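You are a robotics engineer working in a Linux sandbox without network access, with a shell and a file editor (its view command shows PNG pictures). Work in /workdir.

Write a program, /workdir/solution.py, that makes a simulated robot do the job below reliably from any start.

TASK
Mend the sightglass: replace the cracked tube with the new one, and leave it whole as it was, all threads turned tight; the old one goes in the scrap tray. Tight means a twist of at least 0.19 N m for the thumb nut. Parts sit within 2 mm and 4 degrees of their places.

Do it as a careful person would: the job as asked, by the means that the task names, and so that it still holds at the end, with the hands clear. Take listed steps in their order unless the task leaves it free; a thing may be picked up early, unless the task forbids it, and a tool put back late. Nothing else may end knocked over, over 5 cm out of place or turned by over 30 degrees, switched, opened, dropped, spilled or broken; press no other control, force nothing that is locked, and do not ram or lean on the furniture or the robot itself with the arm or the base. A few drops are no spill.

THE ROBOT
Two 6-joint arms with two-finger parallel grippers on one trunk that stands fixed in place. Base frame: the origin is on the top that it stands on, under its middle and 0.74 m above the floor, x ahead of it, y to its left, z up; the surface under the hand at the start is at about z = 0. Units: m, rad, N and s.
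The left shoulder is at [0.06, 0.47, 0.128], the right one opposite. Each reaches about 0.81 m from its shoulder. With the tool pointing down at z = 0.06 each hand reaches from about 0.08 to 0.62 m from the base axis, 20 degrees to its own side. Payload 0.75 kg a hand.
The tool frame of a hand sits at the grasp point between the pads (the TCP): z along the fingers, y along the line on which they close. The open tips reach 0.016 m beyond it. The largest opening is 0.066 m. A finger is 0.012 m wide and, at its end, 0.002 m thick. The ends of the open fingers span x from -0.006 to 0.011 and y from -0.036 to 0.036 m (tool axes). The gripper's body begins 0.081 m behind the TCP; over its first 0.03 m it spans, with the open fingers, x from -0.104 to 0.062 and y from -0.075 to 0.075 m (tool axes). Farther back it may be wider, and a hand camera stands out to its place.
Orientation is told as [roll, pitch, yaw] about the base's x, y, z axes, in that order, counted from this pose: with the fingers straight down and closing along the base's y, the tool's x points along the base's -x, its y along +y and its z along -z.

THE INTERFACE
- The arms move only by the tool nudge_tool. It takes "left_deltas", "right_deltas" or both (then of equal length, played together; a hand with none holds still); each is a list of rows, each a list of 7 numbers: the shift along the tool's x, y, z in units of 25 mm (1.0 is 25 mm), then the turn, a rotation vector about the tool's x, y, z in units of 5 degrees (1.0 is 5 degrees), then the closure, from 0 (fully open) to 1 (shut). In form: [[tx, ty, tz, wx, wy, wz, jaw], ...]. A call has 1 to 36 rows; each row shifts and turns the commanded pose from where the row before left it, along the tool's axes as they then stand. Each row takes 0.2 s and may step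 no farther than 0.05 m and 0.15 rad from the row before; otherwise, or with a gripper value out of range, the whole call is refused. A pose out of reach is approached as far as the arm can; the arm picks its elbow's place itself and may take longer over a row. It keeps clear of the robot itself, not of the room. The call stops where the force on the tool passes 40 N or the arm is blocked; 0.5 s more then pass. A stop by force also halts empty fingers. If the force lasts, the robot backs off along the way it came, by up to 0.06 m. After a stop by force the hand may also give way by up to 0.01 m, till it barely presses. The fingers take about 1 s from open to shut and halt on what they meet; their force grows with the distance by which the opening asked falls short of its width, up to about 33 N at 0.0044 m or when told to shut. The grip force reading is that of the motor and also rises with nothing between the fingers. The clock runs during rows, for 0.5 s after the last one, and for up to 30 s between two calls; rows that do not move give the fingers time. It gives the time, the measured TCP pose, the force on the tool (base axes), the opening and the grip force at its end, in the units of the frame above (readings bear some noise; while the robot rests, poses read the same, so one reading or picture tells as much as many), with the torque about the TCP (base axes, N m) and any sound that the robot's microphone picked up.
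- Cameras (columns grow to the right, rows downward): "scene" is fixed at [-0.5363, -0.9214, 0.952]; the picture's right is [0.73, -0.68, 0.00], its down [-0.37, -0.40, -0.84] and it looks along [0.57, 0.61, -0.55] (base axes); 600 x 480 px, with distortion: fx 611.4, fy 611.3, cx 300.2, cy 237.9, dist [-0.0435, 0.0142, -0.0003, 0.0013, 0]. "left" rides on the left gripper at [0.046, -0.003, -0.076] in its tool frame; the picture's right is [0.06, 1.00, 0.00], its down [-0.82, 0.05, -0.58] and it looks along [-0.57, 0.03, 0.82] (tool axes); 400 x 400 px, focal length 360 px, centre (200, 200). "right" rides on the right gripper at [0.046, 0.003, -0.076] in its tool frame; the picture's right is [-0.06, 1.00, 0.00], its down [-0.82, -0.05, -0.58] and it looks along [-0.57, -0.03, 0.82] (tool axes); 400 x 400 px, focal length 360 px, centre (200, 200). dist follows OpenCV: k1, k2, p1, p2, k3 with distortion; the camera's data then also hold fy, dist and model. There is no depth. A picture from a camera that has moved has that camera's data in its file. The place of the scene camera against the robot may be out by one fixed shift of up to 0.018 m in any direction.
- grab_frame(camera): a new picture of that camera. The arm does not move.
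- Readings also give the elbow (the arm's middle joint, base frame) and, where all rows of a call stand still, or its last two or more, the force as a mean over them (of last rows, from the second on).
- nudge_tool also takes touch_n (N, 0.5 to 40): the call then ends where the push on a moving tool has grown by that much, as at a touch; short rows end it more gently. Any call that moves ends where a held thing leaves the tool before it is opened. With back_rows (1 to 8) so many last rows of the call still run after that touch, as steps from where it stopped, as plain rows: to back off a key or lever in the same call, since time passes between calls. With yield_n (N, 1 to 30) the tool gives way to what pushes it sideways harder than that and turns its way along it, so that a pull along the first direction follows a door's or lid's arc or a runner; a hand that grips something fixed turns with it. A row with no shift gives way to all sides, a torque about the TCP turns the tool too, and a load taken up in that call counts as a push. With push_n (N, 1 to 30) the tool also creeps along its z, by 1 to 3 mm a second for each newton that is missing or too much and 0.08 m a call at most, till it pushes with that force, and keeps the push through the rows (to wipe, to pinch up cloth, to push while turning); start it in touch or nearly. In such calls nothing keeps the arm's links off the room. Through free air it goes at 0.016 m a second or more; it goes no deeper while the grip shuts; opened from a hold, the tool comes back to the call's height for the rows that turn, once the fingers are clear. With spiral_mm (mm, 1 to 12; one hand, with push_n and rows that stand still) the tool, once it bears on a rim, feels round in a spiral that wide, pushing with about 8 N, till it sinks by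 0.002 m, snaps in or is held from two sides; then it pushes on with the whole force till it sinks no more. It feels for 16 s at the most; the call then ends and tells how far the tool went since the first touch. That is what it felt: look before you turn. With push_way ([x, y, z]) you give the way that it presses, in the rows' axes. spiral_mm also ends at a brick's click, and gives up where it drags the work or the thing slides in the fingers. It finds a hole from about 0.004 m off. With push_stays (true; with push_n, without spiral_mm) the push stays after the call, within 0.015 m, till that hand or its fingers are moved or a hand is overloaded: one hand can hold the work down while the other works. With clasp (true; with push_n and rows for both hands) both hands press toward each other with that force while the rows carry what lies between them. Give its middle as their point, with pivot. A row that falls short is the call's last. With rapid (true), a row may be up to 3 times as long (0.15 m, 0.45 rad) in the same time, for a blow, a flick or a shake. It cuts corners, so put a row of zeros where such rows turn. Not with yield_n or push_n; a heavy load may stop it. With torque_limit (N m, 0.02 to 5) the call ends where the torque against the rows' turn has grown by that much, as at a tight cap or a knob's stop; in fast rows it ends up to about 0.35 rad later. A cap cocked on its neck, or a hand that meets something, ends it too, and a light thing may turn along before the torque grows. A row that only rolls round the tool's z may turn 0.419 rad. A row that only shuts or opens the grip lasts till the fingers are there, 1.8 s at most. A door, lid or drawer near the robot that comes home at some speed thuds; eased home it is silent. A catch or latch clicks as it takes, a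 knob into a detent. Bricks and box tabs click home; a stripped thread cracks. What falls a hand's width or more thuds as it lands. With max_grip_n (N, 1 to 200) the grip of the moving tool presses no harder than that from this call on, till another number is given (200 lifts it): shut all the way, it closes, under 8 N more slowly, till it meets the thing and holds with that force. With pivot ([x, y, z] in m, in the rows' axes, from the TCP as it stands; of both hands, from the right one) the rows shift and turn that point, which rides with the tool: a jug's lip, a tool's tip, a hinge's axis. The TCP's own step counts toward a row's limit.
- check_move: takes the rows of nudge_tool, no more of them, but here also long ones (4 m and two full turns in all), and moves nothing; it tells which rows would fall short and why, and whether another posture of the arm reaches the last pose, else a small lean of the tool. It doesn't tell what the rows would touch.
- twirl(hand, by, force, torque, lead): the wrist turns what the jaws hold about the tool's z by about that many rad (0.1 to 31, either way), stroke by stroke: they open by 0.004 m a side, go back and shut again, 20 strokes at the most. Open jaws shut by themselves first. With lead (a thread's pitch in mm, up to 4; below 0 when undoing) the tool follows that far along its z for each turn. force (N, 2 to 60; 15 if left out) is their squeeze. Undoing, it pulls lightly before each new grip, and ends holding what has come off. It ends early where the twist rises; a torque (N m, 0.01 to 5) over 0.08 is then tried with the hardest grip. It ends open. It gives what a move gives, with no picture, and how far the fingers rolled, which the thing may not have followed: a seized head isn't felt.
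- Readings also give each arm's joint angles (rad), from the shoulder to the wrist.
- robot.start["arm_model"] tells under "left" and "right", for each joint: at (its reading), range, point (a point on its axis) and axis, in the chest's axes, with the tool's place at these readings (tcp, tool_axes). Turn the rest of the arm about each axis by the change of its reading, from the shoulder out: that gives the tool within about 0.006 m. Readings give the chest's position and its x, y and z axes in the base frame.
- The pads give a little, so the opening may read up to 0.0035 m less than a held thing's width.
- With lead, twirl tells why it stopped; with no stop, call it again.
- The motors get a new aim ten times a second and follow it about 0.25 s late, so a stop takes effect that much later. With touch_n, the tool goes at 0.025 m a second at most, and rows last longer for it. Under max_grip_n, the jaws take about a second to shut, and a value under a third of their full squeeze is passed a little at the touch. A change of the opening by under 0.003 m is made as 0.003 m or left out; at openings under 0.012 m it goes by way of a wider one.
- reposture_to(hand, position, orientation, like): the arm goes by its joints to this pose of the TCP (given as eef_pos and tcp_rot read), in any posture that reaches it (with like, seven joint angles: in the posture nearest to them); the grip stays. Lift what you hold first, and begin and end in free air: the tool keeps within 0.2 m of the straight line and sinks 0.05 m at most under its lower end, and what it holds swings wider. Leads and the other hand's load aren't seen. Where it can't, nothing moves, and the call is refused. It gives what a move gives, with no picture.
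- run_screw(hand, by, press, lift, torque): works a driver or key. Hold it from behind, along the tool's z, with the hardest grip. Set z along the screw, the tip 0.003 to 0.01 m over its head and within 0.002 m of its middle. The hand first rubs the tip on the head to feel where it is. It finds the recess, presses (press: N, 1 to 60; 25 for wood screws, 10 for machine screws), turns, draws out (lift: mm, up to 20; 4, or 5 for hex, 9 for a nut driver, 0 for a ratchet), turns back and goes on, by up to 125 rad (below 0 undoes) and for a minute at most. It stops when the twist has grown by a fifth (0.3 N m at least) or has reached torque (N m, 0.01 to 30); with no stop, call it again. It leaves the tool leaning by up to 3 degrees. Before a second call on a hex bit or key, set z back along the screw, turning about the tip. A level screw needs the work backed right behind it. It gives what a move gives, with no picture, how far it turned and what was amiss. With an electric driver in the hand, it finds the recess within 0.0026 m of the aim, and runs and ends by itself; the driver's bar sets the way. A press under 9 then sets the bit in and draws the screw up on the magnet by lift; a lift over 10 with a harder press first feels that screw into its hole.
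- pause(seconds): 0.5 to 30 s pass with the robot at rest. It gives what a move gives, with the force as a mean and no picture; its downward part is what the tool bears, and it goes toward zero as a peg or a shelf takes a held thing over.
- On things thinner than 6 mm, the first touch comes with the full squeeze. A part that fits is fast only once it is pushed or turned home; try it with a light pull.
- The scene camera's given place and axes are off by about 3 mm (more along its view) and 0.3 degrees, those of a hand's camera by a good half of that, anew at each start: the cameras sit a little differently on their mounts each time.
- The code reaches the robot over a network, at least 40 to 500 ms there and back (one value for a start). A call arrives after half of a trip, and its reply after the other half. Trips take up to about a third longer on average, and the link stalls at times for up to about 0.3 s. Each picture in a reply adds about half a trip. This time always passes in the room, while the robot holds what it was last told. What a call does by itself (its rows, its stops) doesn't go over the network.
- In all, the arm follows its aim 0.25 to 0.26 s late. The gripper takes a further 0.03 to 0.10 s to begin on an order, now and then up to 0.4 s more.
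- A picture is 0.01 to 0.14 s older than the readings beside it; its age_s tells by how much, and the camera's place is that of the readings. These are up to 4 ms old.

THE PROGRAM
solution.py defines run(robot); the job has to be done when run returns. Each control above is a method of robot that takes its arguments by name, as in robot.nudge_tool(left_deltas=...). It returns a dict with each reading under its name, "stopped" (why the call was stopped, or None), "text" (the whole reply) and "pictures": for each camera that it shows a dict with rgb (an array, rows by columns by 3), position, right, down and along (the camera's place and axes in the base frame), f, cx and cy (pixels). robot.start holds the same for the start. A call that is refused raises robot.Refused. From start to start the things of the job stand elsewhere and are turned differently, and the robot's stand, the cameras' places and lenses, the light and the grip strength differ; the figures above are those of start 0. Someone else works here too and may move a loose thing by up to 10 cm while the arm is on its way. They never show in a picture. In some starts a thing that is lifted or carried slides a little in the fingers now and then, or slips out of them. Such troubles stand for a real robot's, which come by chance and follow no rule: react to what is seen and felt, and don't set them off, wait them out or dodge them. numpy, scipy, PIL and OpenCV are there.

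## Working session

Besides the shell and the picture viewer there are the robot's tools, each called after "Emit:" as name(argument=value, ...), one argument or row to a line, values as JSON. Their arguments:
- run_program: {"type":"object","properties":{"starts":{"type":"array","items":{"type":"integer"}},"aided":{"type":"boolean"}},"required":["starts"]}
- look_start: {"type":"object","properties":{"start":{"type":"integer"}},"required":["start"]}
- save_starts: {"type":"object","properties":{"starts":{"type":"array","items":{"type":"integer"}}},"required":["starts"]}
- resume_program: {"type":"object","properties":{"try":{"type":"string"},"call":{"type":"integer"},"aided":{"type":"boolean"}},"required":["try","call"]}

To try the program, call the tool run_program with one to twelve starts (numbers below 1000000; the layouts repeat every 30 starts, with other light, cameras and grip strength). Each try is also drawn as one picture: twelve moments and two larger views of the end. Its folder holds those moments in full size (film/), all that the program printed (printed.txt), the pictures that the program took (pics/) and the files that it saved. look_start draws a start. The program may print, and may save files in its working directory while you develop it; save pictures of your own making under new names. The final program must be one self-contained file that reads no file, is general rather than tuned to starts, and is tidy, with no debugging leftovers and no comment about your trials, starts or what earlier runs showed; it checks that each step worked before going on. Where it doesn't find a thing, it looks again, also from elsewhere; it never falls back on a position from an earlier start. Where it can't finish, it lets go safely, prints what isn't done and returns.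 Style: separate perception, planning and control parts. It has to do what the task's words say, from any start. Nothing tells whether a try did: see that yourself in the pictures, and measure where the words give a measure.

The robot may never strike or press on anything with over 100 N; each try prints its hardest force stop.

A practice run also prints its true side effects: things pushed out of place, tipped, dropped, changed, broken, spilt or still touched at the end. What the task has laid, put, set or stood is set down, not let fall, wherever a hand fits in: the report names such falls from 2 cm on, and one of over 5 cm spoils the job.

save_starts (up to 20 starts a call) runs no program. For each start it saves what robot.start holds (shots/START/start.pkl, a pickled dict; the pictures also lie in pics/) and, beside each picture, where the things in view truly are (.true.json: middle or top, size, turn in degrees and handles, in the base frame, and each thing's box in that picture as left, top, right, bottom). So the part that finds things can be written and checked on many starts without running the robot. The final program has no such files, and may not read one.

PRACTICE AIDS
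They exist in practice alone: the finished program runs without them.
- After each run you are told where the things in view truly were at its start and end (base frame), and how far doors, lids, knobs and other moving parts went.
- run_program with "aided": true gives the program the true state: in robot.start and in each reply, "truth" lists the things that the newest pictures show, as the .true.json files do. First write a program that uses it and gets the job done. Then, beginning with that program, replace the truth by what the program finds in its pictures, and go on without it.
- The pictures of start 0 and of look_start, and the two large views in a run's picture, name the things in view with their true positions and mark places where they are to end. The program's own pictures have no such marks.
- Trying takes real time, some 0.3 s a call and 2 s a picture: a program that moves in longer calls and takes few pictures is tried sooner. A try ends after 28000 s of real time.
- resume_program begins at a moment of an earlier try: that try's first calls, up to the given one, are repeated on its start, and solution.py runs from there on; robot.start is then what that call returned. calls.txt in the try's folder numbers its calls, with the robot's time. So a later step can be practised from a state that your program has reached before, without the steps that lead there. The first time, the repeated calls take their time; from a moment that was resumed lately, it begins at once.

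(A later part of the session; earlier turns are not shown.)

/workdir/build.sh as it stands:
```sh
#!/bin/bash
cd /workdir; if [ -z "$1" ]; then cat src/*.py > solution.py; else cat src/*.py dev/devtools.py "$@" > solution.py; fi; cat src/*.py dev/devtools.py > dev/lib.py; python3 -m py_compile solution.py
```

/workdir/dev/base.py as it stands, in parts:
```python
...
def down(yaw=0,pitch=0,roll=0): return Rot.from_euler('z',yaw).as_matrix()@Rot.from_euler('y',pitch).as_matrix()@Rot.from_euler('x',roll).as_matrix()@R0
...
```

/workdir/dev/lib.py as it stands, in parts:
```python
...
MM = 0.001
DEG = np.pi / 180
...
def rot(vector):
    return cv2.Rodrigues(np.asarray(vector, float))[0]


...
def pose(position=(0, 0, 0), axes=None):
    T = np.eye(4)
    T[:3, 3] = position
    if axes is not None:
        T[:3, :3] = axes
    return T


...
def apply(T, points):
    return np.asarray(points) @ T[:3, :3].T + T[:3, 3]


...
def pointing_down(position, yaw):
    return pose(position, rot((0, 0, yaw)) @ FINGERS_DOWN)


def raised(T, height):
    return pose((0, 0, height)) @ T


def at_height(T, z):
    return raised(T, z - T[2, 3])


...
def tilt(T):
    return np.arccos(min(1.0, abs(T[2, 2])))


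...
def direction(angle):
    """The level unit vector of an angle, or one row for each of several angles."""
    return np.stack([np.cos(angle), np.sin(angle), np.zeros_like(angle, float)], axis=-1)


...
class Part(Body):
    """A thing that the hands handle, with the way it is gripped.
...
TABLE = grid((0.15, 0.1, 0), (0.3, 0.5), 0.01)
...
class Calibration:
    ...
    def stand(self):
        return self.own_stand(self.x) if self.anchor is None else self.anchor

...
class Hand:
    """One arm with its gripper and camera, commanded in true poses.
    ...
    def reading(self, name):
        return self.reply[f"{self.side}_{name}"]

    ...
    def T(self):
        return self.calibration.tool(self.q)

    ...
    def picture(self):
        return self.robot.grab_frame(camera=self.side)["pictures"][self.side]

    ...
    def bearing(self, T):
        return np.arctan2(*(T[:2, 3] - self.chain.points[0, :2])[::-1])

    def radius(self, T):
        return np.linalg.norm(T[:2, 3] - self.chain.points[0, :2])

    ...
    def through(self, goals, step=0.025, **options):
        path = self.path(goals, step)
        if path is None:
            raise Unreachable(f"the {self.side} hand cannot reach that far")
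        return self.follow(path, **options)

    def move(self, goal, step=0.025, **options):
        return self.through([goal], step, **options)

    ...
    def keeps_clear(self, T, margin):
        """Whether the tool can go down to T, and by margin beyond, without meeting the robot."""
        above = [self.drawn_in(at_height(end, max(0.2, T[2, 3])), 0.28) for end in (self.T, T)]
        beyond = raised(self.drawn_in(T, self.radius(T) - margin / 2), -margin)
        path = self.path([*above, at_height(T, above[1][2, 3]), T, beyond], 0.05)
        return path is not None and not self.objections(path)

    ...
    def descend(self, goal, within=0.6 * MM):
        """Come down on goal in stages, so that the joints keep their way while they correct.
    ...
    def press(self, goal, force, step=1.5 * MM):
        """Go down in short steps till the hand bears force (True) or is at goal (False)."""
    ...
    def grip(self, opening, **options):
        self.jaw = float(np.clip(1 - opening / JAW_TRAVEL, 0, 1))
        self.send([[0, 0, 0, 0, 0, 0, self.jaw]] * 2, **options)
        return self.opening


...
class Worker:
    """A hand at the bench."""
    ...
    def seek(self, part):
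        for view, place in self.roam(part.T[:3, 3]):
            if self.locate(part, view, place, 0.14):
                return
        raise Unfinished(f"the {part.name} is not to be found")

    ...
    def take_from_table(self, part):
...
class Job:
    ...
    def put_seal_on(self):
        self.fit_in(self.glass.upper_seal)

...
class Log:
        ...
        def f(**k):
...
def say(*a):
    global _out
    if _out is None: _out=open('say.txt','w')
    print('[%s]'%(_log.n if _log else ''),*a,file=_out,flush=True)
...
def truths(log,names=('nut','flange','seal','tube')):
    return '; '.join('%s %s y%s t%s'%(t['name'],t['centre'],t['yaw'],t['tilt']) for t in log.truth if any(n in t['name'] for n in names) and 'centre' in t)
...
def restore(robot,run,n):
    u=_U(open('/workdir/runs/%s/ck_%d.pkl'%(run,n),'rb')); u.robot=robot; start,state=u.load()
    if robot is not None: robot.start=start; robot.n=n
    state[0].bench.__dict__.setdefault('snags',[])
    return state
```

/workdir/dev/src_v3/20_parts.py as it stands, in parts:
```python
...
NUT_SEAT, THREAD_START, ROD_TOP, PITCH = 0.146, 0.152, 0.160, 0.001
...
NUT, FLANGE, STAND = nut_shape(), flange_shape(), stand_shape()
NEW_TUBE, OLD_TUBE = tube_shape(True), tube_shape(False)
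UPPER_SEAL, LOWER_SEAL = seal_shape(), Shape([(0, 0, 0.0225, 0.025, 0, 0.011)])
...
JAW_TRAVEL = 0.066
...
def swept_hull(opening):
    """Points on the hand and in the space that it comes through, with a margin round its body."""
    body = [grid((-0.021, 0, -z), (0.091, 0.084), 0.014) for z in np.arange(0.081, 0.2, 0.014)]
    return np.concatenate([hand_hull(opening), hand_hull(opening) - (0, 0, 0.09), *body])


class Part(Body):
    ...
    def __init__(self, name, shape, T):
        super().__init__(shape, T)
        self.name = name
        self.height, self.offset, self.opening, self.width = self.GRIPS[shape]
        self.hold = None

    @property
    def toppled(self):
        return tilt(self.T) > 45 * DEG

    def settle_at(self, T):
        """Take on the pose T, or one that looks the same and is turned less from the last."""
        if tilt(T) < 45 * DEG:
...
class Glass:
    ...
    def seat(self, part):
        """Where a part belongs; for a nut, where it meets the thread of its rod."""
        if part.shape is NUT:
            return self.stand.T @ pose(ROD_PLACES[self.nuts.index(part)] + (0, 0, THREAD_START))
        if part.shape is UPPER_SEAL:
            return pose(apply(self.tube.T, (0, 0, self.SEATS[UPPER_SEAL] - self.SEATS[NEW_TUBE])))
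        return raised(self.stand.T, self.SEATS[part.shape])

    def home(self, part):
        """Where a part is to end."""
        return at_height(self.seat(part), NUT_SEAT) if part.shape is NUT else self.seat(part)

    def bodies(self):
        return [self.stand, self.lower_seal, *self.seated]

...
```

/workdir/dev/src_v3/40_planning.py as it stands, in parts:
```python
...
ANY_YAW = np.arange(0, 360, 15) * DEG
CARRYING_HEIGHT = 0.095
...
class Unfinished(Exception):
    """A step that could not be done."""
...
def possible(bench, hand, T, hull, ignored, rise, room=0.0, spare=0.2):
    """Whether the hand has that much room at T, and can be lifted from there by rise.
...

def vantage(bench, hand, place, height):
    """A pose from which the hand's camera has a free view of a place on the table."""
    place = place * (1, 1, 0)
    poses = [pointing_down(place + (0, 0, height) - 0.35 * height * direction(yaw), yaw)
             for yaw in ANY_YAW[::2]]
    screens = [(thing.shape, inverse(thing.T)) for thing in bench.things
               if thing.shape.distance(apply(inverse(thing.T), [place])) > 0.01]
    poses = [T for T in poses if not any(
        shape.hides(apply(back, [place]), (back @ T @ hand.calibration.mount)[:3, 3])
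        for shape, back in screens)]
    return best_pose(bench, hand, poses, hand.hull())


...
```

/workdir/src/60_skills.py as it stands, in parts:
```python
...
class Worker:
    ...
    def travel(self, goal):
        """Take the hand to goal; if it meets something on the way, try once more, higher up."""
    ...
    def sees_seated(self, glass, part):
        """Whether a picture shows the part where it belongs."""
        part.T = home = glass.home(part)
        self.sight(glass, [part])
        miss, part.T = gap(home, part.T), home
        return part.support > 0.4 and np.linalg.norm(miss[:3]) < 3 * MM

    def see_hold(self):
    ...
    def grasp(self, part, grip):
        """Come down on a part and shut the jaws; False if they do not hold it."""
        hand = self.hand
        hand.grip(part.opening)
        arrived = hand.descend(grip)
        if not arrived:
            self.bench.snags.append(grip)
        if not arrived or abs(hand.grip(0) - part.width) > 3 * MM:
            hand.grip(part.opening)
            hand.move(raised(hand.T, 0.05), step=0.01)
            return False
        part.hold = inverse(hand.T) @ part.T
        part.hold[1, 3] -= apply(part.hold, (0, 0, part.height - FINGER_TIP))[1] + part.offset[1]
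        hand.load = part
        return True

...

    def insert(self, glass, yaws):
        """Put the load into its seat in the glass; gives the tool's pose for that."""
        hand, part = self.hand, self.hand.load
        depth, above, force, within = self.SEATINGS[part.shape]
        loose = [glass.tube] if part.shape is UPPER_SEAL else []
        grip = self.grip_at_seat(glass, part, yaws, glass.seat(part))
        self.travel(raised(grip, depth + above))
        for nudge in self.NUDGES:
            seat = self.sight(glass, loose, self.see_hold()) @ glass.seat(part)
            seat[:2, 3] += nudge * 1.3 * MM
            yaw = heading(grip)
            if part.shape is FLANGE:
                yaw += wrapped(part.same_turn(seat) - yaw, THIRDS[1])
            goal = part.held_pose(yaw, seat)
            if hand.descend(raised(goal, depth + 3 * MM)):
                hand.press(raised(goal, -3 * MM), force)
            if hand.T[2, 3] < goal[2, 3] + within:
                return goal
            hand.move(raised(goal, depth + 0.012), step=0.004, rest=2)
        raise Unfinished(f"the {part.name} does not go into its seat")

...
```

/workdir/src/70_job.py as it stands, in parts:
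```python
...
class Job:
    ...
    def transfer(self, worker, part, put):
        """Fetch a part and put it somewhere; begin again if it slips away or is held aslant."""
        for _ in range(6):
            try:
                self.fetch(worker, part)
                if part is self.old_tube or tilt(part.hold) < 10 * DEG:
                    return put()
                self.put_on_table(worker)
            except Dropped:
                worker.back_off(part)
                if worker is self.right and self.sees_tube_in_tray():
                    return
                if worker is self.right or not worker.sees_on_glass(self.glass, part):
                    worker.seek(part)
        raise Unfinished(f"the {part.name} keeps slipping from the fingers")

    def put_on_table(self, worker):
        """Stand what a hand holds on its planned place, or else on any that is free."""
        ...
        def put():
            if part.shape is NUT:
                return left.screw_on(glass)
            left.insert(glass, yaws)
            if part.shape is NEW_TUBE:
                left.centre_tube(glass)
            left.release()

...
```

```bash
cd /workdir && python3 - <<'EOF'
import re
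def sub(path, old, new):
    s = open(path).read()
    assert s.count(old) == 1, (path, old, s.count(old))
    open(path, "w").write(s.replace(old, new))

sub("src/20_parts.py", '''        if part.shape is UPPER_SEAL:
            return pose(apply(self.tube.T, (0, 0, self.SEATS[UPPER_SEAL] - self.SEATS[NEW_TUBE])))
        return raised(self.stand.T, self.SEATS[part.shape])

    def home(self, part):
        """Where a part is to end."""
        return at_height(self.seat(part), NUT_SEAT) if part.shape is NUT else self.seat(part)
''', '''        if part.shape is UPPER_SEAL:
            return pose(apply(self.tube.T, (0, 0, self.SEATS[UPPER_SEAL] - self.SEATS[NEW_TUBE])))
        return self.home(part)

    def home(self, part):
        """Where a part is to end."""
        if part.shape is NUT:
            return at_height(self.seat(part), NUT_SEAT)
        return raised(self.stand.T, self.SEATS[part.shape])
''')
sub("src/60_skills.py", '''        return part.support > 0.4 and np.linalg.norm(miss[:3]) < 3 * MM
''', '''        return part.support > 0.4 and np.hypot(*miss[:2]) < 1.8 * MM and abs(miss[2]) < 3 * MM
''')
EOF
cat dev/carry.py; cat dev/devtools.py | head -120; cat src/35_finding.py | sed -n 1,130p
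```

```text
def carry_test(robot,run,ck,cycles,trips,conds):
    global _log,SAVE
    SAVE=False
    robot=_log=Log(robot,None)
    job,k0=restore(robot,run,ck)
    left,glass=job.left,job.glass; hand=left.hand; seal=glass.upper_seal
    spot=upright(*seal.T[:2,3]); rng=np.random.default_rng(1)
    for c in range(cycles):
        height,force=conds[c%len(conds)]
        seal.height=height
        try:
            hand.grip(0.066,max_grip_n=force)
            left.take_from_table(seal); w=[hand.opening]; yaw=heading(hand.T)
            for k in range(trips):
                for goal in (raised(left.grip_at_seat(glass,seal,ANY_YAW,glass.seat(seal)),0.05),raised(seal.grip_pose(yaw,spot),0.075)):
                    left.travel(goal); w.append(hand.opening)
            h0=seal.hold; left.see_hold()
            say('CARRY',c,height,force,np.array(w)*1e3,'slid',gap(h0,seal.hold)*np.r_[[1e3]*3,[1/DEG]*3])
            job.spots[seal]=spot; job.put_on_table(left)
            hand.roll(np.clip(hand.q[5]+rng.uniform(-.8,.8),-2,2))
        except Dropped:
            say('CARRY',c,height,force,np.array(w)*1e3,'DROP',hand.T[:3,3]*1e3)
            left.back_off(seal)
            t=[t for t in _log.truth if t['name']=='rubber seal' and t['centre'][2]<.03]
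            say('CARRY landed',[(x['centre'],x['tilt']) for x in t])
            if not t or t[0]['tilt']<170: return
            seal.T=upright(*t[0]['centre'][:2])


# ---------------- dev tools ----------------
import pickle, json, sys, os, time
np.set_printoptions(precision=2, suppress=True, linewidth=220)
class Log:
    def __init__(s,robot,replay=None):
        s._r=robot; s.start=robot.start; s.Refused=robot.Refused; s.n=0; s.t=0; s.old=[]
        if replay:
            L=readlog('/workdir/runs/'+replay[0]); s.start=L[0][2]; s.old=L[1:replay[1]+1]
        s.truth=s.start.get('truth')
        s._f=open('log.pkl','wb'); s.note('start',{},s.start)
    def note(s,name,k,r):
        pickle.dump((name,k,r),s._f); s._f.flush()
    def __getattr__(s,name):
        def f(**k):
            if s.n<len(s.old):
                n0,k0,r=s.old[s.n]
                if n0!=name: raise RuntimeError('replay differs at %d: %s %s'%(s.n+1,n0,name))
            else:
                try: r=getattr(s._r,name)(**k)
                except s.Refused as e: r=dict(refused=str(e))
            s.n+=1; s.note(name,k,r)
            if 'refused' in r: raise s.Refused(r['refused'])
            s.truth=r.get('truth',s.truth); s.t=r.get('t',s.t); return r
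        return f
def readlog(d):
    f=open(d+'/log.pkl','rb'); o=[]
    while True:
        try: o.append(pickle.load(f))
        except EOFError: return o
_out=None; _log=None
def say(*a):
    global _out
    if _out is None: _out=open('say.txt','w')
    print('[%s]'%(_log.n if _log else ''),*a,file=_out,flush=True)
def extra(r): return [l for l in r['text'].split('\n') if not l.startswith(('left_','right_','t:','chest','left joints','right joints'))]
def show(h,tag='',goal=None):
    r=h.reply; T=h.T
    say(tag,'t',r['t'],'p',T[:3,3]*1e3,'yaw %.1f tilt %.1f'%(heading(T)/DEG,tilt(T)/DEG),'' if goal is None else 'miss %s'%(gap(goal,T)*np.r_[[1e3]*3,[1/DEG]*3]),'w',h.opening,'g',h.reading('grasp_force'),'F',h.reading('contact_force'),'T',h.reading('ft_torque'),r['stopped'] or '',extra(r) or '')
def truths(log,names=('nut','flange','seal','tube')):
    return '; '.join('%s %s y%s t%s'%(t['name'],t['centre'],t['yaw'],t['tilt']) for t in log.truth if any(n in t['name'] for n in names) and 'centre' in t)
def overlay(view,bodies,sc=1.5):
    im=cv2.resize(view.rgb,None,fx=sc,fy=sc,interpolation=cv2.INTER_CUBIC); im=(255*(im/255.)**0.7).astype(np.uint8)
    for b in bodies:
        o=Outline(view,b,bodies)
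        if not len(o.own): continue
        o.search(5); w=o.match(1.0)[1]
        for u,k in zip(o.pixels,w): cv2.circle(im,tuple(np.round((u+.5)*sc-.5).astype(int).tolist()),1,(0,255,0) if k>.5 else (255,0,0),-1)
    return im
def save(ims,path,cols=3):
    h=max(i.shape[0] for i in ims);w=max(i.shape[1] for i in ims); W=np.zeros((h*((len(ims)+cols-1)//cols),w*min(cols,len(ims)),3),np.uint8)
    for k,i in enumerate(ims): W[k//cols*h:k//cols*h+i.shape[0],k%cols*w:k%cols*w+i.shape[1]]=i
    cv2.imwrite(path,W[...,::-1])
class _P(pickle.Pickler):
    def persistent_id(s,o):
        if isinstance(o,Log): return ('robot',)
        if isinstance(o,type) and globals().get(o.__name__) is o and o.__module__==Log.__module__: return ('g',o.__name__)
        if isinstance(o,(Shape,)) or type(o).__name__=='Kind':
            for n,v in list(globals().items()):
                if v is o: return ('g',n)
class _U(pickle.Unpickler):
    def persistent_load(s,p): return s.robot if p[0]=='robot' else globals()[p[1]]
def checkpoint(robot,state,tag=''):
    _P(open('ck_%d.pkl'%robot.n,'wb')).dump((robot.start,state)); say('CHECKPOINT',robot.n,tag)
def restore(robot,run,n):
    u=_U(open('/workdir/runs/%s/ck_%d.pkl'%(run,n),'rb')); u.robot=robot; start,state=u.load()
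    if robot is not None: robot.start=start; robot.n=n
    state[0].bench.__dict__.setdefault('snags',[])
    return state


# --------------------------------------------------------------------------------------
# Perception: searching pictures for things
# --------------------------------------------------------------------------------------

TABLE_CELLS = (61, 101)
TABLE = grid((0.15, 0.1, 0), (0.3, 0.5), 0.01)
SURE = 0.5
AMBER, RED, BLUE = (18, 48), (-20, 15), (200, 240)


def outline_scores(view, edges, bodies, places):
    """How well the edges agree with the bodies, when these are shifted to each place."""
    scores = np.zeros(len(places))
    tile = 0.3 * np.linalg.norm(places - view.T[:3, 3], axis=1).min()
    tiles = np.floor((places[:, :2] - places[:, :2].min(0)) / tile) @ (1, 1000)
    for key in np.unique(tiles):
        members = np.flatnonzero(tiles == key)
        middle = places[members].mean(0)
        if view.local(middle)[2] < 0.03:
            continue
        moved = [Body(body.shape, pose(middle) @ body.T) for body in bodies]
        outlines = [Outline(view, body, moved, spacing=7.0, clipped=False) for body in moved]
        points = np.concatenate([apply(o.body.T, o.own) for o in outlines])
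        layers = np.concatenate([edges.layers(o.normals, o.contrast) for o in outlines])
        rows, columns = view.index(points + (places[members] - middle)[:, None])
        scores[members] = (edges.maps[layers, rows, columns] * view.clear[rows, columns]).mean(1)
    return scores


def search(views, build, places, turns=(np.eye(3),), count=3, blur=1.5, apart=0.015):
    """The best few poses, from places and turns, for the bodies that build makes of a pose."""
    if not len(places):
        return []
    maps = [EdgeMap(view, blur) for view in views]
    scores = np.array([sum(outline_scores(view, edges, build(pose(axes=turn)), places)
                           for view, edges in zip(views, maps)) for turn in turns])
    best, found = scores.max(0), []
    for _ in range(count):
        k = best.argmax()
        found.append((best[k], pose(places[k], turns[scores[:, k].argmax()])))
        best[np.linalg.norm(places - places[k], axis=1) < apart] = -np.inf
    return found


def surest(bodies, least=SURE):
    """The body that the pictures support best, or None if none is supported well enough."""
    return max((body for body in bodies if body.support > least),
               key=lambda body: body.support, default=None)


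def yaws(first, last, step):
    return [rot((0, 0, yaw * DEG)) for yaw in np.arange(first, last, step)]


def coloured_places(view, hues, z, count=3, width=0.0):
    """Where the largest patches of a strong colour, and of some width, lie at height z."""
    hsv = cv2.cvtColor(cv2.GaussianBlur(view.rgb, (0, 0), 0.8), cv2.COLOR_RGB2HSV).astype(float)
    mask = ((2 * hsv[..., 0] - hues[0]) % 360 < hues[1] - hues[0]) & (hsv[..., 1] > 110)
    labels, _ = ndimage.label(ndimage.binary_closing(mask & (hsv[..., 2] > 35), iterations=2))
    sizes, places = np.bincount(labels.ravel(), minlength=2)[1:], []
    for k in np.argsort(-sizes)[:10]:
        if sizes[k] >= 8:
            place = view.on_plane(np.array(ndimage.center_of_mass(labels == k + 1))[::-1], z)
            across = np.sqrt(sizes[k]) * view.local(place)[2] / view.focal[0]
            if np.hypot(*place[:2]) < 0.8 and across > width:
                places.append(place * (1, 1, 0))
    return places[:count]


def bare_table(views, things, centre):
    """For each place of TABLE, how far round it some view shows nothing but plain table."""
    bare = np.zeros(len(TABLE), bool)
    for view in views:
        seen, at = in_sight(view, TABLE + (0, 0, MM), things), view.index(TABLE)
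        sample = seen & (np.linalg.norm(TABLE - centre, axis=1) < 0.3)
        if sample.sum() > 50:
            colour = cv2.GaussianBlur(view.tone, (0, 0), 1.0)[at]
            ratio = colour / np.median(colour[sample], axis=0)
            edge = np.sqrt((view.gx ** 2 + view.gy ** 2).mean(2))[at]
            plain = (abs(ratio.mean(1) - 1) < 0.15) & (np.ptp(ratio, axis=1) < 0.05) & (edge < 3)
            bare |= seen & plain
    bare = ndimage.median_filter(bare.reshape(TABLE_CELLS[::-1]), 3)
    return 0.01 * ndimage.distance_transform_edt(np.pad(bare, 1))[1:-1, 1:-1].ravel()


def in_sight(view, points, screens):
    seen = view.shows(points)
    for screen in screens:
        back = inverse(screen.T)
        seen &= ~screen.shape.hides(apply(back, points), apply(back, view.T[:3, 3]))
    return seen


def find_on_table(views, shape, places, screens, toppled=False):
    """Bodies of this shape that may stand, or lie toppled, at one of the places."""
    def build(T):
        return [Body(shape, T @ rest)]

    rest, turns = (ON_ITS_SIDE[shape], yaws(0, 360, 10)) if toppled else (np.eye(4), [np.eye(3)])
    middles = places + apply(rest, shape.hull()).mean(0)
    places = places[np.any([in_sight(view, middles, screens) for view in views], axis=0)]
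    found = []
    for _, T in search(views, build, places, turns, blur=1.2, apart=0.02):
        body = build(T)[0]
        body.spread = spread((3 * MM, 3 * MM, MM), (0.2 * DEG, 0.2 * DEG, 5 * DEG * toppled))
        fit(views, [body], 5.0 if toppled else 3.0, screens=screens)
        if shape is FLANGE:
            turns = [body.T[:3, :3] @ turn for turn in yaws(-60, 60, 2)]
            body.T = search(views, build, body.T[None, :3, 3], turns, count=1, blur=1.0)[0][1]
            body.spread[5] = 3 * DEG
            fit(views, [body], 2.0, screens=screens)
        whole = min(len(Outline(view, body, clipped=False).own) for view in views)
        if body.points > 0.55 * whole:
            found.append(body)
    return found


def find_on_glass(views, part, glass, rise):
    """A body where the part has fallen onto the glass, up to rise above its home; or None."""
    floor = glass.home(part)[2, 3]
    level = grid(at_height(glass.stand.T, floor)[:3, 3], 0.05, 2 * MM)
    places = np.concatenate([level + (0, 0, z) for z in np.linspace(0, rise, 4)])
    for twin in glass.seated:
        if twin.shape is part.shape:
            places = places[np.linalg.norm(places[:, :2] - twin.T[:2, 3], axis=1) > 0.022]
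    found = []
    for _, T in search(views, lambda T: [Body(part.shape, T)], places, [glass.stand.T[:3, :3]]):
        found.append(Body(part.shape, T, spread(3 * MM, (8 * DEG, 8 * DEG, 3 * DEG))))
```

```bash
cd /workdir && python3 - <<'EOF'
def sub(path, old, new):
    s = open(path).read()
    assert s.count(old) == 1, (path, old, s.count(old))
    open(path, "w").write(s.replace(old, new))

sub("src/20_parts.py", '''        self.height, self.offset, self.opening, self.width = self.GRIPS[shape]
        self.hold = None
''', '''        self.height, self.offset, self.opening, self.width = self.GRIPS[shape]
        self.hold, self.upturned = None, False

    def feels_right(self, width):
        """Whether jaws that read width hold the part; an upturned seal offers only its skirt."""
        self.upturned = self.shape is UPPER_SEAL and 0.3 * MM < width < 3.5 * MM
        self.width = width if self.upturned else self.GRIPS[self.shape][3]
        return abs(width - self.width) < 3 * MM
''')
sub("src/60_skills.py", '''        if not arrived or abs(hand.grip(0) - part.width) > 3 * MM:
''', '''        if not (arrived and part.feels_right(hand.grip(0))):
''')
sub("src/40_planning.py", '''def vantage(bench''', '''def quarter_turn(middle, yaw):
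    """The poses that take a thing between the fingertips through a quarter turn about middle."""
    return [pointing_down(middle, yaw) @ pose(axes=rot((0, lean, 0))) @ pose((-0.0033, 0, -0.0105))
            for lean in np.linspace(-55, 35, 7) * DEG]


def turning_place(bench, hand, part):
    """A bare place close to a part, and a heading, with room for the hand to lean both ways."""
    hull = swept_hull(JAW_TRAVEL)
    places = TABLE[bench.bare_within > 0.05][::3]
    for place in sorted(places, key=lambda place: np.linalg.norm(place - part.T[:3, 3])):
        for yaw in hand.bearing(pose(place)) + ANY_YAW[::2]:
            ends = quarter_turn(place + (0, 0, 0.011), yaw)[::3]
            if (all(possible(bench, hand, T, hull, [part], CARRYING_HEIGHT, 0.015) for T in ends)
                    and all(hand.keeps_clear(T, 0.01) for T in ends)):
                return pose(place), yaw
    raise Unfinished(f"there is no room to turn the {part.name} over")


def vantage(bench''')
sub("src/60_skills.py", '''    def insert(self, glass, yaws):''', '''    def turn_over(self, seal, yaw):
        """Turn a seal on the table over: stand it on its edge, grip it anew and lay it down."""
        hand, foot = self.hand, seal.T[:3, 3] * (1, 1, 0)
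        flat, on_edge, aloft = (quarter_turn(foot + (0, 0, z), yaw) for z in (0.011, 0.028, 0.045))
        hand.jaw = 0.0
        self.travel(raised(flat[0], 0.07))
        for start, end in ((flat, on_edge), (on_edge, flat)):
            hand.descend(start[0], within=MM)
            hand.grip(0.042)
            hand.through(aloft, step=0.008, rest=2)
            hand.descend(end[-1], within=MM)
            hand.grip(JAW_TRAVEL)
            hand.through([raised(T, 3 * MM) for T in on_edge[::-1]], step=0.008, rest=2)
        hand.move(raised(hand.T, 0.04), step=0.007)

    def insert(self, glass, yaws):''')
sub("src/70_job.py", '''                if part is self.old_tube or tilt(part.hold) < 10 * DEG:
                    return put()
                self.put_on_table(worker)
''', '''                if part.upturned:
                    self.spots[part], yaw = turning_place(self.bench, worker.hand, part)
                    self.put_on_table(worker)
                    worker.turn_over(part, yaw)
                elif part is self.old_tube or tilt(part.hold) < 10 * DEG:
                    return put()
                else:
                    self.put_on_table(worker)
''')
EOF
sed -n 120,200p dev/devtools.py; cat dev/trace.py | head -80; ls runs | tail -12; ls runs/091_start340/*.pkl
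```

```text
# ---- tracing wrappers (dev only)
_fit=fit; _nfit=[0]; SAVE=True
def fit(views,bodies,blur=4.0,anchors=None,screens=()):
    before={i:(anchors or {}).get(i,i.T) for i in [*views,*bodies] if i.spread is not None}
    _fit(views,bodies,blur,anchors,screens)
    if _log is None: return
    import inspect
    say('  fit',inspect.stack()[1].function,' '.join('%s:%.2f/%d'%(getattr(b,'name','b')[:7].replace(' ','_'),b.support,b.points) for b in bodies if b.points),*[('view' if isinstance(i,View) else 'body')+str(gap(T,i.T)*np.r_[[1e3]*3,[1/DEG]*3]) for i,T in before.items()])
    if SAVE:
        _nfit[0]+=1; os.makedirs('fits',exist_ok=True)
        im=cv2.resize(views[0].rgb,None,fx=1.25,fy=1.25,interpolation=cv2.INTER_CUBIC); im=(255*(im/255.)**0.7).astype(np.uint8)
        for b in bodies:
            o=Outline(views[0],b,[*bodies,*screens])
            if not len(o.own): continue
            o.search(5)
            for u,k in zip(o.pixels,o.match(1.0)[1]): cv2.circle(im,tuple(np.round((u+.5)*1.25-.5).astype(int).tolist()),1,(0,255,0) if k>.5 else (255,0,0),-1)
        cv2.putText(im,'%d %s'%(_log.n,inspect.stack()[1].function),(5,15),0,0.5,(255,255,0))
        cv2.imwrite('fits/%04d_%03d.jpg'%(_log.n,_nfit[0]),im[...,::-1])
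_send=Hand.send
def _traced_send(self,rows,**o):
    ok=_send(self,rows,**o); r=self.reply
    e=[x for x in extra(r) if x.strip() and not x.startswith(('stopped in row','stops so far'))]
    if e or (r['stopped'] and 'torque grew' not in r['stopped']): say('  !!',r['stopped'] or '',e)
    return ok
Hand.send=_traced_send
def _wrap(cls,name,fmt=None):
    f=getattr(cls,name)
    def g(self,*a,**k):
        r=f(self,*a,**k)
        if _log is not None:
            h=self if isinstance(self,Hand) else self.hand
            part=[x.name for x in a if isinstance(x,Part)]
            goal=[x for x in a if isinstance(x,np.ndarray) and x.shape==(4,4)]
            say(name,part or '', r if isinstance(r,(bool,float,np.bool_)) else '','t%.0f'%h.reply['t'],'p',h.T[:3,3]*1e3,'yaw%.0f'%(heading(h.T)/DEG),('miss %s'%(gap(goal[0],h.T)*np.r_[[1e3]*3,[1/DEG]*3])) if goal and cls is Hand else '','w%.1f'%(h.opening*1e3),'Fz%.0f'%h.reading('contact_force')[2],'Tz%.2f'%h.reading('ft_torque')[2],tr(h.load or (a[0] if a and isinstance(a[0],Part) else None),h))
        return r
    setattr(cls,name,g)
def tr(part,h):
    if part is None or not _log.truth: return ''
    c=(h.T@part.hold if h.load is part else part.T)[:3,3]; nm=part.name.replace('upper ','rubber ').replace('lower ','rubber ')
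    L=[t for t in _log.truth if t['name']==nm and 'centre' in t]
    if not L: return ''
    t=min(L,key=lambda t:np.linalg.norm(t['centre']-c)); return 'TRUE %s foot %s tilt %s'%(t['centre'][:2],t['foot_top_z'][0],t['tilt'])
for n in ('descend','press'): _wrap(Hand,n)
for n in ('grasp','draw_out','release','screw_on','press_seal_home','tighten','unscrew','locate','insert','set_down'): _wrap(Worker,n)
def drive(robot,resume=None,until=99,replay=None):
    global _log
    robot=_log=Log(robot,replay)
    if resume: job,k0=restore(robot,*resume)
    else: job,k0=Job(robot),0
    for k,step in enumerate(job.steps()):
        if k0<=k<=until:
            say('=====',step.__name__)
            try: step()
            except Exception as e:
                import traceback; say('FAILED',repr(e),' < '.join('%s:%d'%(f.name,f.lineno) for f in traceback.extract_tb(e.__traceback__)[::-1] if f.name not in('g','_traced_send'))); return job
            checkpoint(robot,(job,k+1),step.__name__)
    return job

_fh=find_hold
def find_hold(view,part):
    T=_fh(view,part); g=gap(part.hold,T)*np.r_[[1e3]*3,[1/DEG]*3]
    say('  hold',part.name,g,'NOTE slid' if abs(g[:3]).max()>4 or abs(g[3:5]).max()>3 else ''); return T
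_fl=find_large
def find_large(views,shape,*a):
    b=_fl(views,shape,*a); say('  large',shape is TRAY,b and (round(b.support,2),b.T[:2,3],round(heading(b.T)/DEG)),'' if b and b.support>.55 else 'NOTE weak'); return b
_sc=seal_clings
def seal_clings(view,tube):
    c=_sc(view,tube)
    if c: say('NOTE cling')
    return c
_tr=Worker.back_off
def _trace(self,part):
    say('NOTE dropped',part.name,(self.hand.T@part.hold)[:3,3]*1e3,[(t['centre'],t['tilt']) for t in _log.truth or [] if t['name'][-4:]==part.name[-4:]]); _tr(self,part)
Worker.back_off=_trace
_og=Worker.sees_on_glass
def _ong(self,glass,part):
    r=_og(self,glass,part); say('NOTE on glass',r,part.T[:3,3]*1e3,'tilt',tilt(part.T)/DEG); return r
Worker.sees_on_glass=_ong
_ha=holds_amber
090_start315
090_start325
090_start328
090_start340
091_start209
091_start300
091_start315
091_start325
091_start328
091_start340
092_start328
093_start328
runs/091_start340/ck_19.pkl
runs/091_start340/ck_226.pkl
runs/091_start340/ck_264.pkl
runs/091_start340/ck_298.pkl
runs/091_start340/ck_34.pkl
runs/091_start340/ck_362.pkl
runs/091_start340/ck_451.pkl
runs/091_start340/log.pkl
```

```bash
cd /workdir && cat > dev/flip.py <<'EOF'
Part.upturned=False
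def seal_truth():
    return [(t['centre'],t['tilt']) for t in _log.truth if t['name']=='rubber seal' and t['centre'][2]<.05]
_g=Hand.grip
def _grip(self,o,**k):
    r=_g(self,o,**k)
    if _log is not None and WATCH[0]:
        p=self.picture(); s=self.robot.grab_frame(camera='scene')
        say('FLIP grip %.3f'%o,'w%.1f'%(r*1e3),'p',self.T[:3,3]*1e3,'tilt %.0f'%(tilt(self.T)/DEG),'F',self.force,seal_truth())
    return r
WATCH=[False]
Hand.grip=_grip
_to=Worker.turn_over
def _turn(self,*a):
    WATCH[0]=True; say('FLIP begins',a[0].T[:3,3]*1e3,'r %.2f'%self.hand.radius(a[0].T),[ (y-self.hand.bearing(a[0].T))/DEG for y in a[1:]]); _to(self,*a); WATCH[0]=False
    self.hand.picture(); say('FLIP done',seal_truth())
Worker.turn_over=_turn
def flip_test(robot,table,first=True):
    global _log,SAVE
    SAVE=False
    S=int(os.getcwd().split('start')[-1]); run,ck=table[S]
    robot=_log=Log(robot,None)
    job,k0=restore(robot,run,ck)
    left,glass=job.left,job.glass; hand=left.hand; seal=glass.upper_seal
    try:
        left.take_from_table(seal)
        t=time.time()
        job.spots[seal],yaw=turning_place(job.bench,hand,seal); say('FLIP planned in %.1f s'%(time.time()-t))
        job.put_on_table(left)
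        left.turn_over(seal,yaw)
        job.put_seal_on(); hand.picture()
        say('FLIP end',truths(_log,('seal',)))
    except Exception as e:
        import traceback; say('FAILED',repr(e),' < '.join('%s:%d'%(f.name,f.lineno) for f in traceback.extract_tb(e.__traceback__)[::-1]))
TAB={209:('091_start209',360),300:('091_start300',361),315:('091_start315',397),325:('091_start325',395),328:('091_start328',392),340:('091_start340',451)}
def run(robot): flip_test(robot,TAB)
EOF
./build.sh dev/trace.py dev/flip.py
```

```text
(no output)
```

Emit:
resume_program(
  try="091_start328",
  call=392,
  aided=true,
)

```text
start 328: the program ran to its end; ended at 792 s after 123 calls; force stops 0; side effects: none; picture: runs/094_start328/film.png
truly, at the start (base frame, m): new tube middle [0.183, 0.305, 0.038], turned -12.0 degrees; top flange middle [0.17, 0.11, 0.152], turned -90.0 degrees; thumb nut middle [0.214, 0.11, 0.164], turned -90.0 degrees; thumb nut middle [0.148, 0.148, 0.164], turned -90.0 degrees; thumb nut middle [0.148, 0.072, 0.164], turned -90.0 degrees; cracked tube middle [0.17, 0.11, 0.099], turned -90.0 degrees; scrap tray top [0.252, -0.155, 0.004], turned -124.0 degrees; leaflet middle [0.463, 0.228, 0.133], turned -92.0 degrees; scrap tray middle [0.252, -0.155, 0.02], turned -124.0 degrees
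truly, at the end (base frame, m): rubber seal middle [0.17, 0.109, 0.063], turned -89.0 degrees; new tube middle [0.17, 0.11, 0.099], turned -28.0 degrees; rubber seal middle [0.17, 0.109, 0.134], turned 148.0 degrees; top flange middle [0.005, 0.23, 0.017], turned -105.0 degrees; thumb nut middle [-0.094, 0.29, 0.018], turned -61.0 degrees; thumb nut middle [-0.104, 0.189, 0.018], turned -37.0 degrees; cracked tube middle [0.186, -0.054, 0.038], turned -91.0 degrees; scrap tray top [0.252, -0.155, 0.004], turned -124.0 degrees; can bell middle [-0.1, 0.09, 0.015], turned -77.0 degrees; leaflet middle [0.463, 0.228, 0.133], turned -92.0 degrees; scrap tray middle [0.252, -0.155, 0.02], turned -124.0 degrees
```

```bash
cd /workdir && d=$(ls -d runs/* | tail -1); echo $d; grep -E "FLIP|FAILED|grasp|!!|NOTE|descend" $d/say.txt | cut -c1-220 | head -60
```

```text
runs/094_start328
[402] descend  True t644 p [253.12 343.21  23.06] yaw60 miss [ 0.2  -0.25  0.21 -0.   -0.25 -0.2 ] w22.3 Fz-2 Tz0.01 
[403] grasp ['upper seal'] True t645 p [253.3  343.59  23.34] yaw60  w7.0 Fz1 Tz-0.01 TRUE [0.276, 0.33] foot 0.0 tilt 180
[407] FLIP planned in 2.0 s
[416] descend  True t663 p [255.38 377.13  55.49] yaw-120 miss [-1.23  0.68  0.94 -0.05 -0.12  0.  ] w6.9 Fz-6 Tz0.00 TRUE [0.246, 0.391] foot 0.032 tilt 179
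[421] descend  True t670 p [256.39 376.89  28.12] yaw-120 miss [-0.21  0.44  0.57 -0.14 -0.27  0.18] w6.9 Fz-8 Tz0.04 TRUE [0.247, 0.39] foot 0.005 tilt 179
[428] FLIP begins [241.61 389.59  -0.  ] r 0.20 [np.float64(269.92043302888845)]
[434] descend  True t688 p [245.01 395.26  19.17] yaw-114 miss [ 0.67 -0.45 -0.56  0.11 -0.04  0.37] w65.5 Fz-4 Tz-0.13 
[437] FLIP grip 0.042 w42.0 p [245.02 395.16  19.17] tilt 55 F [3.55, 1.38, -2.3] [([0.249, 0.39, 0.006], 180)]
[441] descend  True t698 p [238.29 382.49  33.71] yaw-114 miss [ 0.22  0.88 -1.    0.62  0.34 -0.02] w41.5 Fz4 Tz0.08 
[444] FLIP grip 0.066 w65.5 p [238.12 382.81  32.79] tilt 35 F [0.69, -1.45, 4.0] [([0.25, 0.397, 0.006], 180)]
[446] descend  True t705 p [244.82 395.71  35.75] yaw-114 miss [ 0.48 -0.01 -0.97 -0.16  0.51 -0.01] w65.5 Fz4 Tz-0.08 
[449] FLIP grip 0.042 w41.5 p [245.71 396.38  35.34] tilt 55 F [-3.46, -1.49, 2.95] [([0.25, 0.397, 0.006], 180)]
[453] descend  False t715 p [238.89 381.05  25.2 ] yaw-115 miss [ 0.82 -0.56  7.49  0.05 -0.4  -0.57] w42.3 Fz33 Tz0.33 
[456] FLIP grip 0.066 w65.7 p [239.5  379.95  26.62] tilt 35 F [-0.47, -0.92, 1.9] [([0.249, 0.397, 0.006], 180)]
[459] FLIP done []
[470] descend  True t738 p [258.69 383.24  22.97] yaw-120 miss [-0.47 -0.3  -0.16 -0.04  0.14 -0.34] w21.9 Fz0 Tz0.05 
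[471] grasp ['upper seal'] True t740 p [258.99 383.14  23.07] yaw-120  w6.9 Fz0 Tz0.02 TRUE [0.249, 0.397] foot 0.0 tilt 178
[480] descend  True t753 p [171.68  89.92 162.27] yaw-150 miss [-0.01 -0.25 -0.62 -0.01  0.13 -0.14] w6.9 Fz4 Tz0.00 TRUE [0.171, 0.11] foot 0.14 tilt 179
[503] descend  True t780 p [163.64 110.07 165.56] yaw-120 miss [ 0.1   0.01  1.14  0.09 -0.15 -0.06] w39.9 Fz-3 Tz0.03 
[515] FLIP end rubber seal [0.17, 0.109, 0.063] y-89.0 t0; rubber seal [0.17, 0.109, 0.134] y148.0 t180
```

```bash
cd /workdir && ls runs/094_start328/pics | head -40; cat dev/mont.py
```

```text
440_left.json
440_left.png
444_left.json
444_left.png
459_left.json
459_left.png
485_left.json
485_left.png
486_scene.json
486_scene.png
492_left.json
492_left.png
493_scene.json
493_scene.png
497_left.json
497_left.png
498_scene.json
498_scene.png
504_left.json
504_left.png
505_scene.json
505_scene.png
508_left.json
508_left.png
512_left.json
512_left.png
525_left.json
525_left.png
545_left.json
545_left.png
564_left.json
564_left.png
565_left.json
565_left.png
import sys
from PIL import Image
def mont(files,out,cols=3,scale=1.5):
    ims=[Image.open(f).convert('RGB') for f in files]
    ims=[i.resize((int(i.width*scale),int(i.height*scale)),Image.BICUBIC) for i in ims]
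    w=max(i.width for i in ims);h=max(i.height for i in ims)
    W=Image.new('RGB',(w*min(cols,len(ims)),h*((len(ims)+cols-1)//cols)))
    for k,i in enumerate(ims): W.paste(i,((k%cols)*w,(k//cols)*h))
    W.save(out)
if __name__=='__main__':
    mont(sys.argv[4:],sys.argv[1],int(sys.argv[2]),float(sys.argv[3]))
```

```bash
cd /workdir/runs/094_start328/pics && python3 ../../../dev/mont.py /tmp/m.png 4 1.0 485_left.png 492_left.png 497_left.png 504_left.png
```

```text
(no output)
```

View /tmp/m.png

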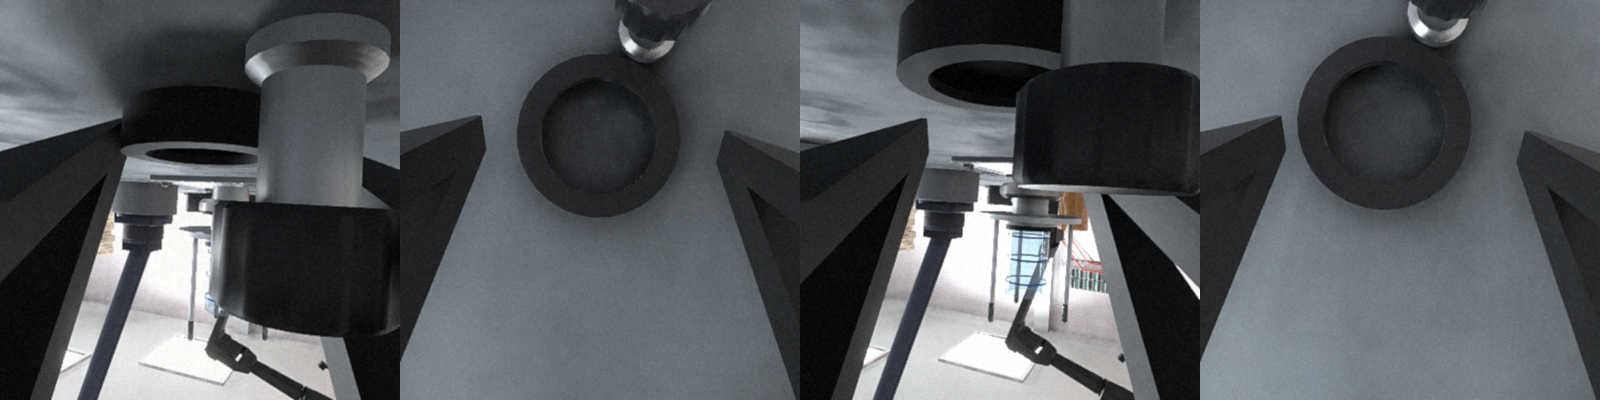

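```bash
cd /workdir && cat > dev/flip2.py <<'EOF'
def flip2(robot,table,conds):
    global _log,SAVE
    SAVE=False
    S=int(os.getcwd().split('start')[-1]); run,ck=table[S]
    robot=_log=Log(robot,None)
    job,k0=restore(robot,run,ck)
    left,glass=job.left,job.glass; hand=left.hand; seal=glass.upper_seal
    def st(tag):
        hand.picture(); say('FLIP',tag,'w%.1f g%.1f'%(hand.opening*1e3,hand.reading('grasp_force')),'p',hand.T[:3,3]*1e3,'F%.0f'%hand.force[2],[(t['centre'],t['tilt']) for t in _log.truth if t['name']=='rubber seal' and np.hypot(*(t['centre'][:2]-seal.T[:2,3]))<.06])
    try:
        left.take_from_table(seal)
        job.spots[seal],yaw=turning_place(job.bench,hand,seal)
        job.put_on_table(left)
        for opening,back,force in conds:
            hand.grip(0.066,max_grip_n=force)
            left.seek(seal); foot=seal.T[:3,3]*(1,1,0)-back*direction(yaw)
            say('FLIP cond',opening,back,force,foot*1e3)
            flat,on_edge,aloft=(quarter_turn(foot+(0,0,z),yaw) for z in (0.011,0.028,0.045))
            left.travel(raised(flat[0],0.07))
            hand.descend(raised(flat[0],2*MM),within=MM); st('down')
            hand.press(raised(flat[0],-0.01),4); st('touch')
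            hand.move(raised(hand.T,1.5*MM),rest=2); st('off')
            hand.grip(opening); st('gripped')
            hand.move(aloft[0],step=0.008,rest=2); st('lifted')
            hand.through(aloft[1:],step=0.008,rest=2); st('turned')
            hand.descend(on_edge[-1],within=MM); st('edge')
            hand.grip(JAW_TRAVEL); st('open')
            hand.through(on_edge[::-1],step=0.008,rest=2); st('back')
            hand.grip(opening); st('gripped')
            hand.through(aloft,step=0.008,rest=2); st('turned')
            hand.descend(raised(flat[-1],4*MM),within=MM); st('flat')
            hand.grip(JAW_TRAVEL); st('open')
            hand.move(raised(hand.T,0.05),step=0.007)
    except Exception as e:
        import traceback; say('FAILED',repr(e),' < '.join('%s:%d'%(f.name,f.lineno) for f in traceback.extract_tb(e.__traceback__)[::-1]))
Part.upturned=False
TAB={209:('091_start209',360),300:('091_start300',361),315:('091_start315',397),325:('091_start325',395),328:('091_start328',392),340:('091_start340',451)}
def run(robot): flip2(robot,TAB,[(0.036,0.002,200),(0.0,0.002,200)])
EOF
./build.sh dev/trace.py dev/flip2.py
```

```text
(no output)
```

Emit:
resume_program(
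  try="091_start328",
  call=392,
  aided=true,
)

```text
start 328: the program ran to its end; ended at 789 s after 129 calls; force stops 0; side effects: none; picture: runs/095_start328/film.png
truly, at the start (base frame, m): new tube middle [0.183, 0.305, 0.038], turned -12.0 degrees; top flange middle [0.17, 0.11, 0.152], turned -90.0 degrees; thumb nut middle [0.214, 0.11, 0.164], turned -90.0 degrees; thumb nut middle [0.148, 0.148, 0.164], turned -90.0 degrees; thumb nut middle [0.148, 0.072, 0.164], turned -90.0 degrees; cracked tube middle [0.17, 0.11, 0.099], turned -90.0 degrees; scrap tray top [0.252, -0.155, 0.004], turned -124.0 degrees; leaflet middle [0.463, 0.228, 0.133], turned -92.0 degrees; scrap tray middle [0.252, -0.155, 0.02], turned -124.0 degrees
truly, at the end (base frame, m): rubber seal middle [0.17, 0.109, 0.064], turned -89.0 degrees; new tube middle [0.17, 0.11, 0.099], turned -27.0 degrees; rubber seal middle [0.267, 0.394, 0.006], turned 168.0 degrees; top flange middle [0.005, 0.23, 0.017], turned -105.0 degrees; thumb nut middle [-0.094, 0.29, 0.018], turned -61.0 degrees; thumb nut middle [-0.104, 0.189, 0.018], turned -37.0 degrees; thumb nut middle [0.276, 0.427, 0.018], turned 54.0 degrees; cracked tube middle [0.186, -0.054, 0.038], turned -91.0 degrees; scrap tray top [0.252, -0.155, 0.004], turned -124.0 degrees; leaflet middle [0.463, 0.228, 0.133], turned -92.0 degrees; scrap tray middle [0.252, -0.155, 0.02], turned -124.0 degrees
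```

```bash
cd /workdir && d=$(ls -d runs/* | tail -1); echo $d; grep -E "FLIP|FAILED|!!|NOTE" $d/say.txt | cut -c1-200 | head -60
```

```text
runs/095_start328
[434] FLIP cond 0.036 0.002 200 [241.62 389.26  -0.  ]
[441] FLIP down w65.5 g0.0 p [245.05 395.71  21.06] F3 [([0.247, 0.389, 0.006], 180)]
[445] FLIP touch w65.1 g0.0 p [244.55 395.68  18.19] F14 [([0.247, 0.389, 0.006], 180)]
[447] FLIP off w65.5 g0.0 p [243.35 394.65  20.43] F-5 [([0.247, 0.389, 0.006], 180)]
[449] FLIP gripped w35.8 g0.0 p [243.25 394.46  20.83] F-5 [([0.247, 0.389, 0.006], 180)]
[451] FLIP lifted w35.7 g0.4 p [245.36 395.25  52.44] F-7 [([0.249, 0.389, 0.032], 178)]
[453] FLIP turned w35.7 g0.5 p [237.67 382.92  49.58] F0 [([0.253, 0.4, 0.042], 89)]
[457] FLIP edge w35.7 g0.9 p [238.11 381.63  33.55] F5 [([0.253, 0.399, 0.026], 89)]
[459] FLIP open w65.7 g0.0 p [238.11 381.43  33.65] F1 [([0.253, 0.399, 0.024], 90)]
[461] FLIP back w65.7 g0.0 p [244.81 395.51  36.35] F2 [([0.253, 0.399, 0.024], 90)]
[463] FLIP gripped w35.8 g0.5 p [245.39 395.12  36.65] F2 [([0.254, 0.399, 0.024], 90)]
[465] FLIP turned w35.8 g0.2 p [237.34 382.91  49.58] F-0 [([0.251, 0.395, 0.053], 5)]
[471] FLIP flat w35.8 g0.9 p [238.14 380.65  21.38] F-4 [([0.252, 0.393, 0.024], 7)]
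[473] FLIP open w65.8 g0.0 p [238.25 380.85  21.49] F-3 [([0.259, 0.389, 0.006], 0)]
[479] FLIP cond 0.0 0.002 200 [252.33 392.75  -0.  ]
[486] FLIP down w65.8 g0.0 p [254.77 397.97  21.36] F4 [([0.258, 0.389, 0.006], 0)]
[490] FLIP touch w66.0 g0.1 p [254.84 398.88  18.3 ] F12 [([0.258, 0.389, 0.006], 0)]
[492] FLIP off w65.8 g0.1 p [255.09 398.79  21.08] F-6 [([0.258, 0.389, 0.006], 0)]
[494] FLIP gripped w21.5 g32.8 p [255.07 398.9   21.58] F-2 [([0.257, 0.388, 0.006], 1)]
[496] FLIP lifted w21.5 g32.6 p [254.63 398.53  55.12] F-7 [([0.256, 0.388, 0.039], 1)]
[498] FLIP turned w21.5 g32.8 p [248.22 386.52  52.01] F-0 [([0.261, 0.399, 0.04], 90)]
[504] FLIP edge w21.5 g33.1 p [248.83 385.26  36.  ] F17 [([0.262, 0.398, 0.024], 90)]
[506] FLIP open w65.8 g0.1 p [248.31 383.96  33.01] F6 [([0.262, 0.399, 0.024], 90)]
[508] FLIP back w65.8 g0.0 p [256.21 397.11  35.96] F2 [([0.262, 0.399, 0.024], 90)]
[510] FLIP gripped w21.1 g32.8 p [257.01 396.81  36.57] F1 [([0.264, 0.398, 0.024], 90)]
[512] FLIP turned w21.1 g32.9 p [248.91 385.81  51.42] F0 [([0.261, 0.395, 0.052], 175)]
[518] FLIP flat w20.6 g33.1 p [248.95 384.18  22.33] F-5 [([0.26, 0.39, 0.025], 146)]
[520] FLIP open w66.0 g0.1 p [249.15 383.99  22.53] F-6 [([0.267, 0.394, 0.006], 180)]
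```

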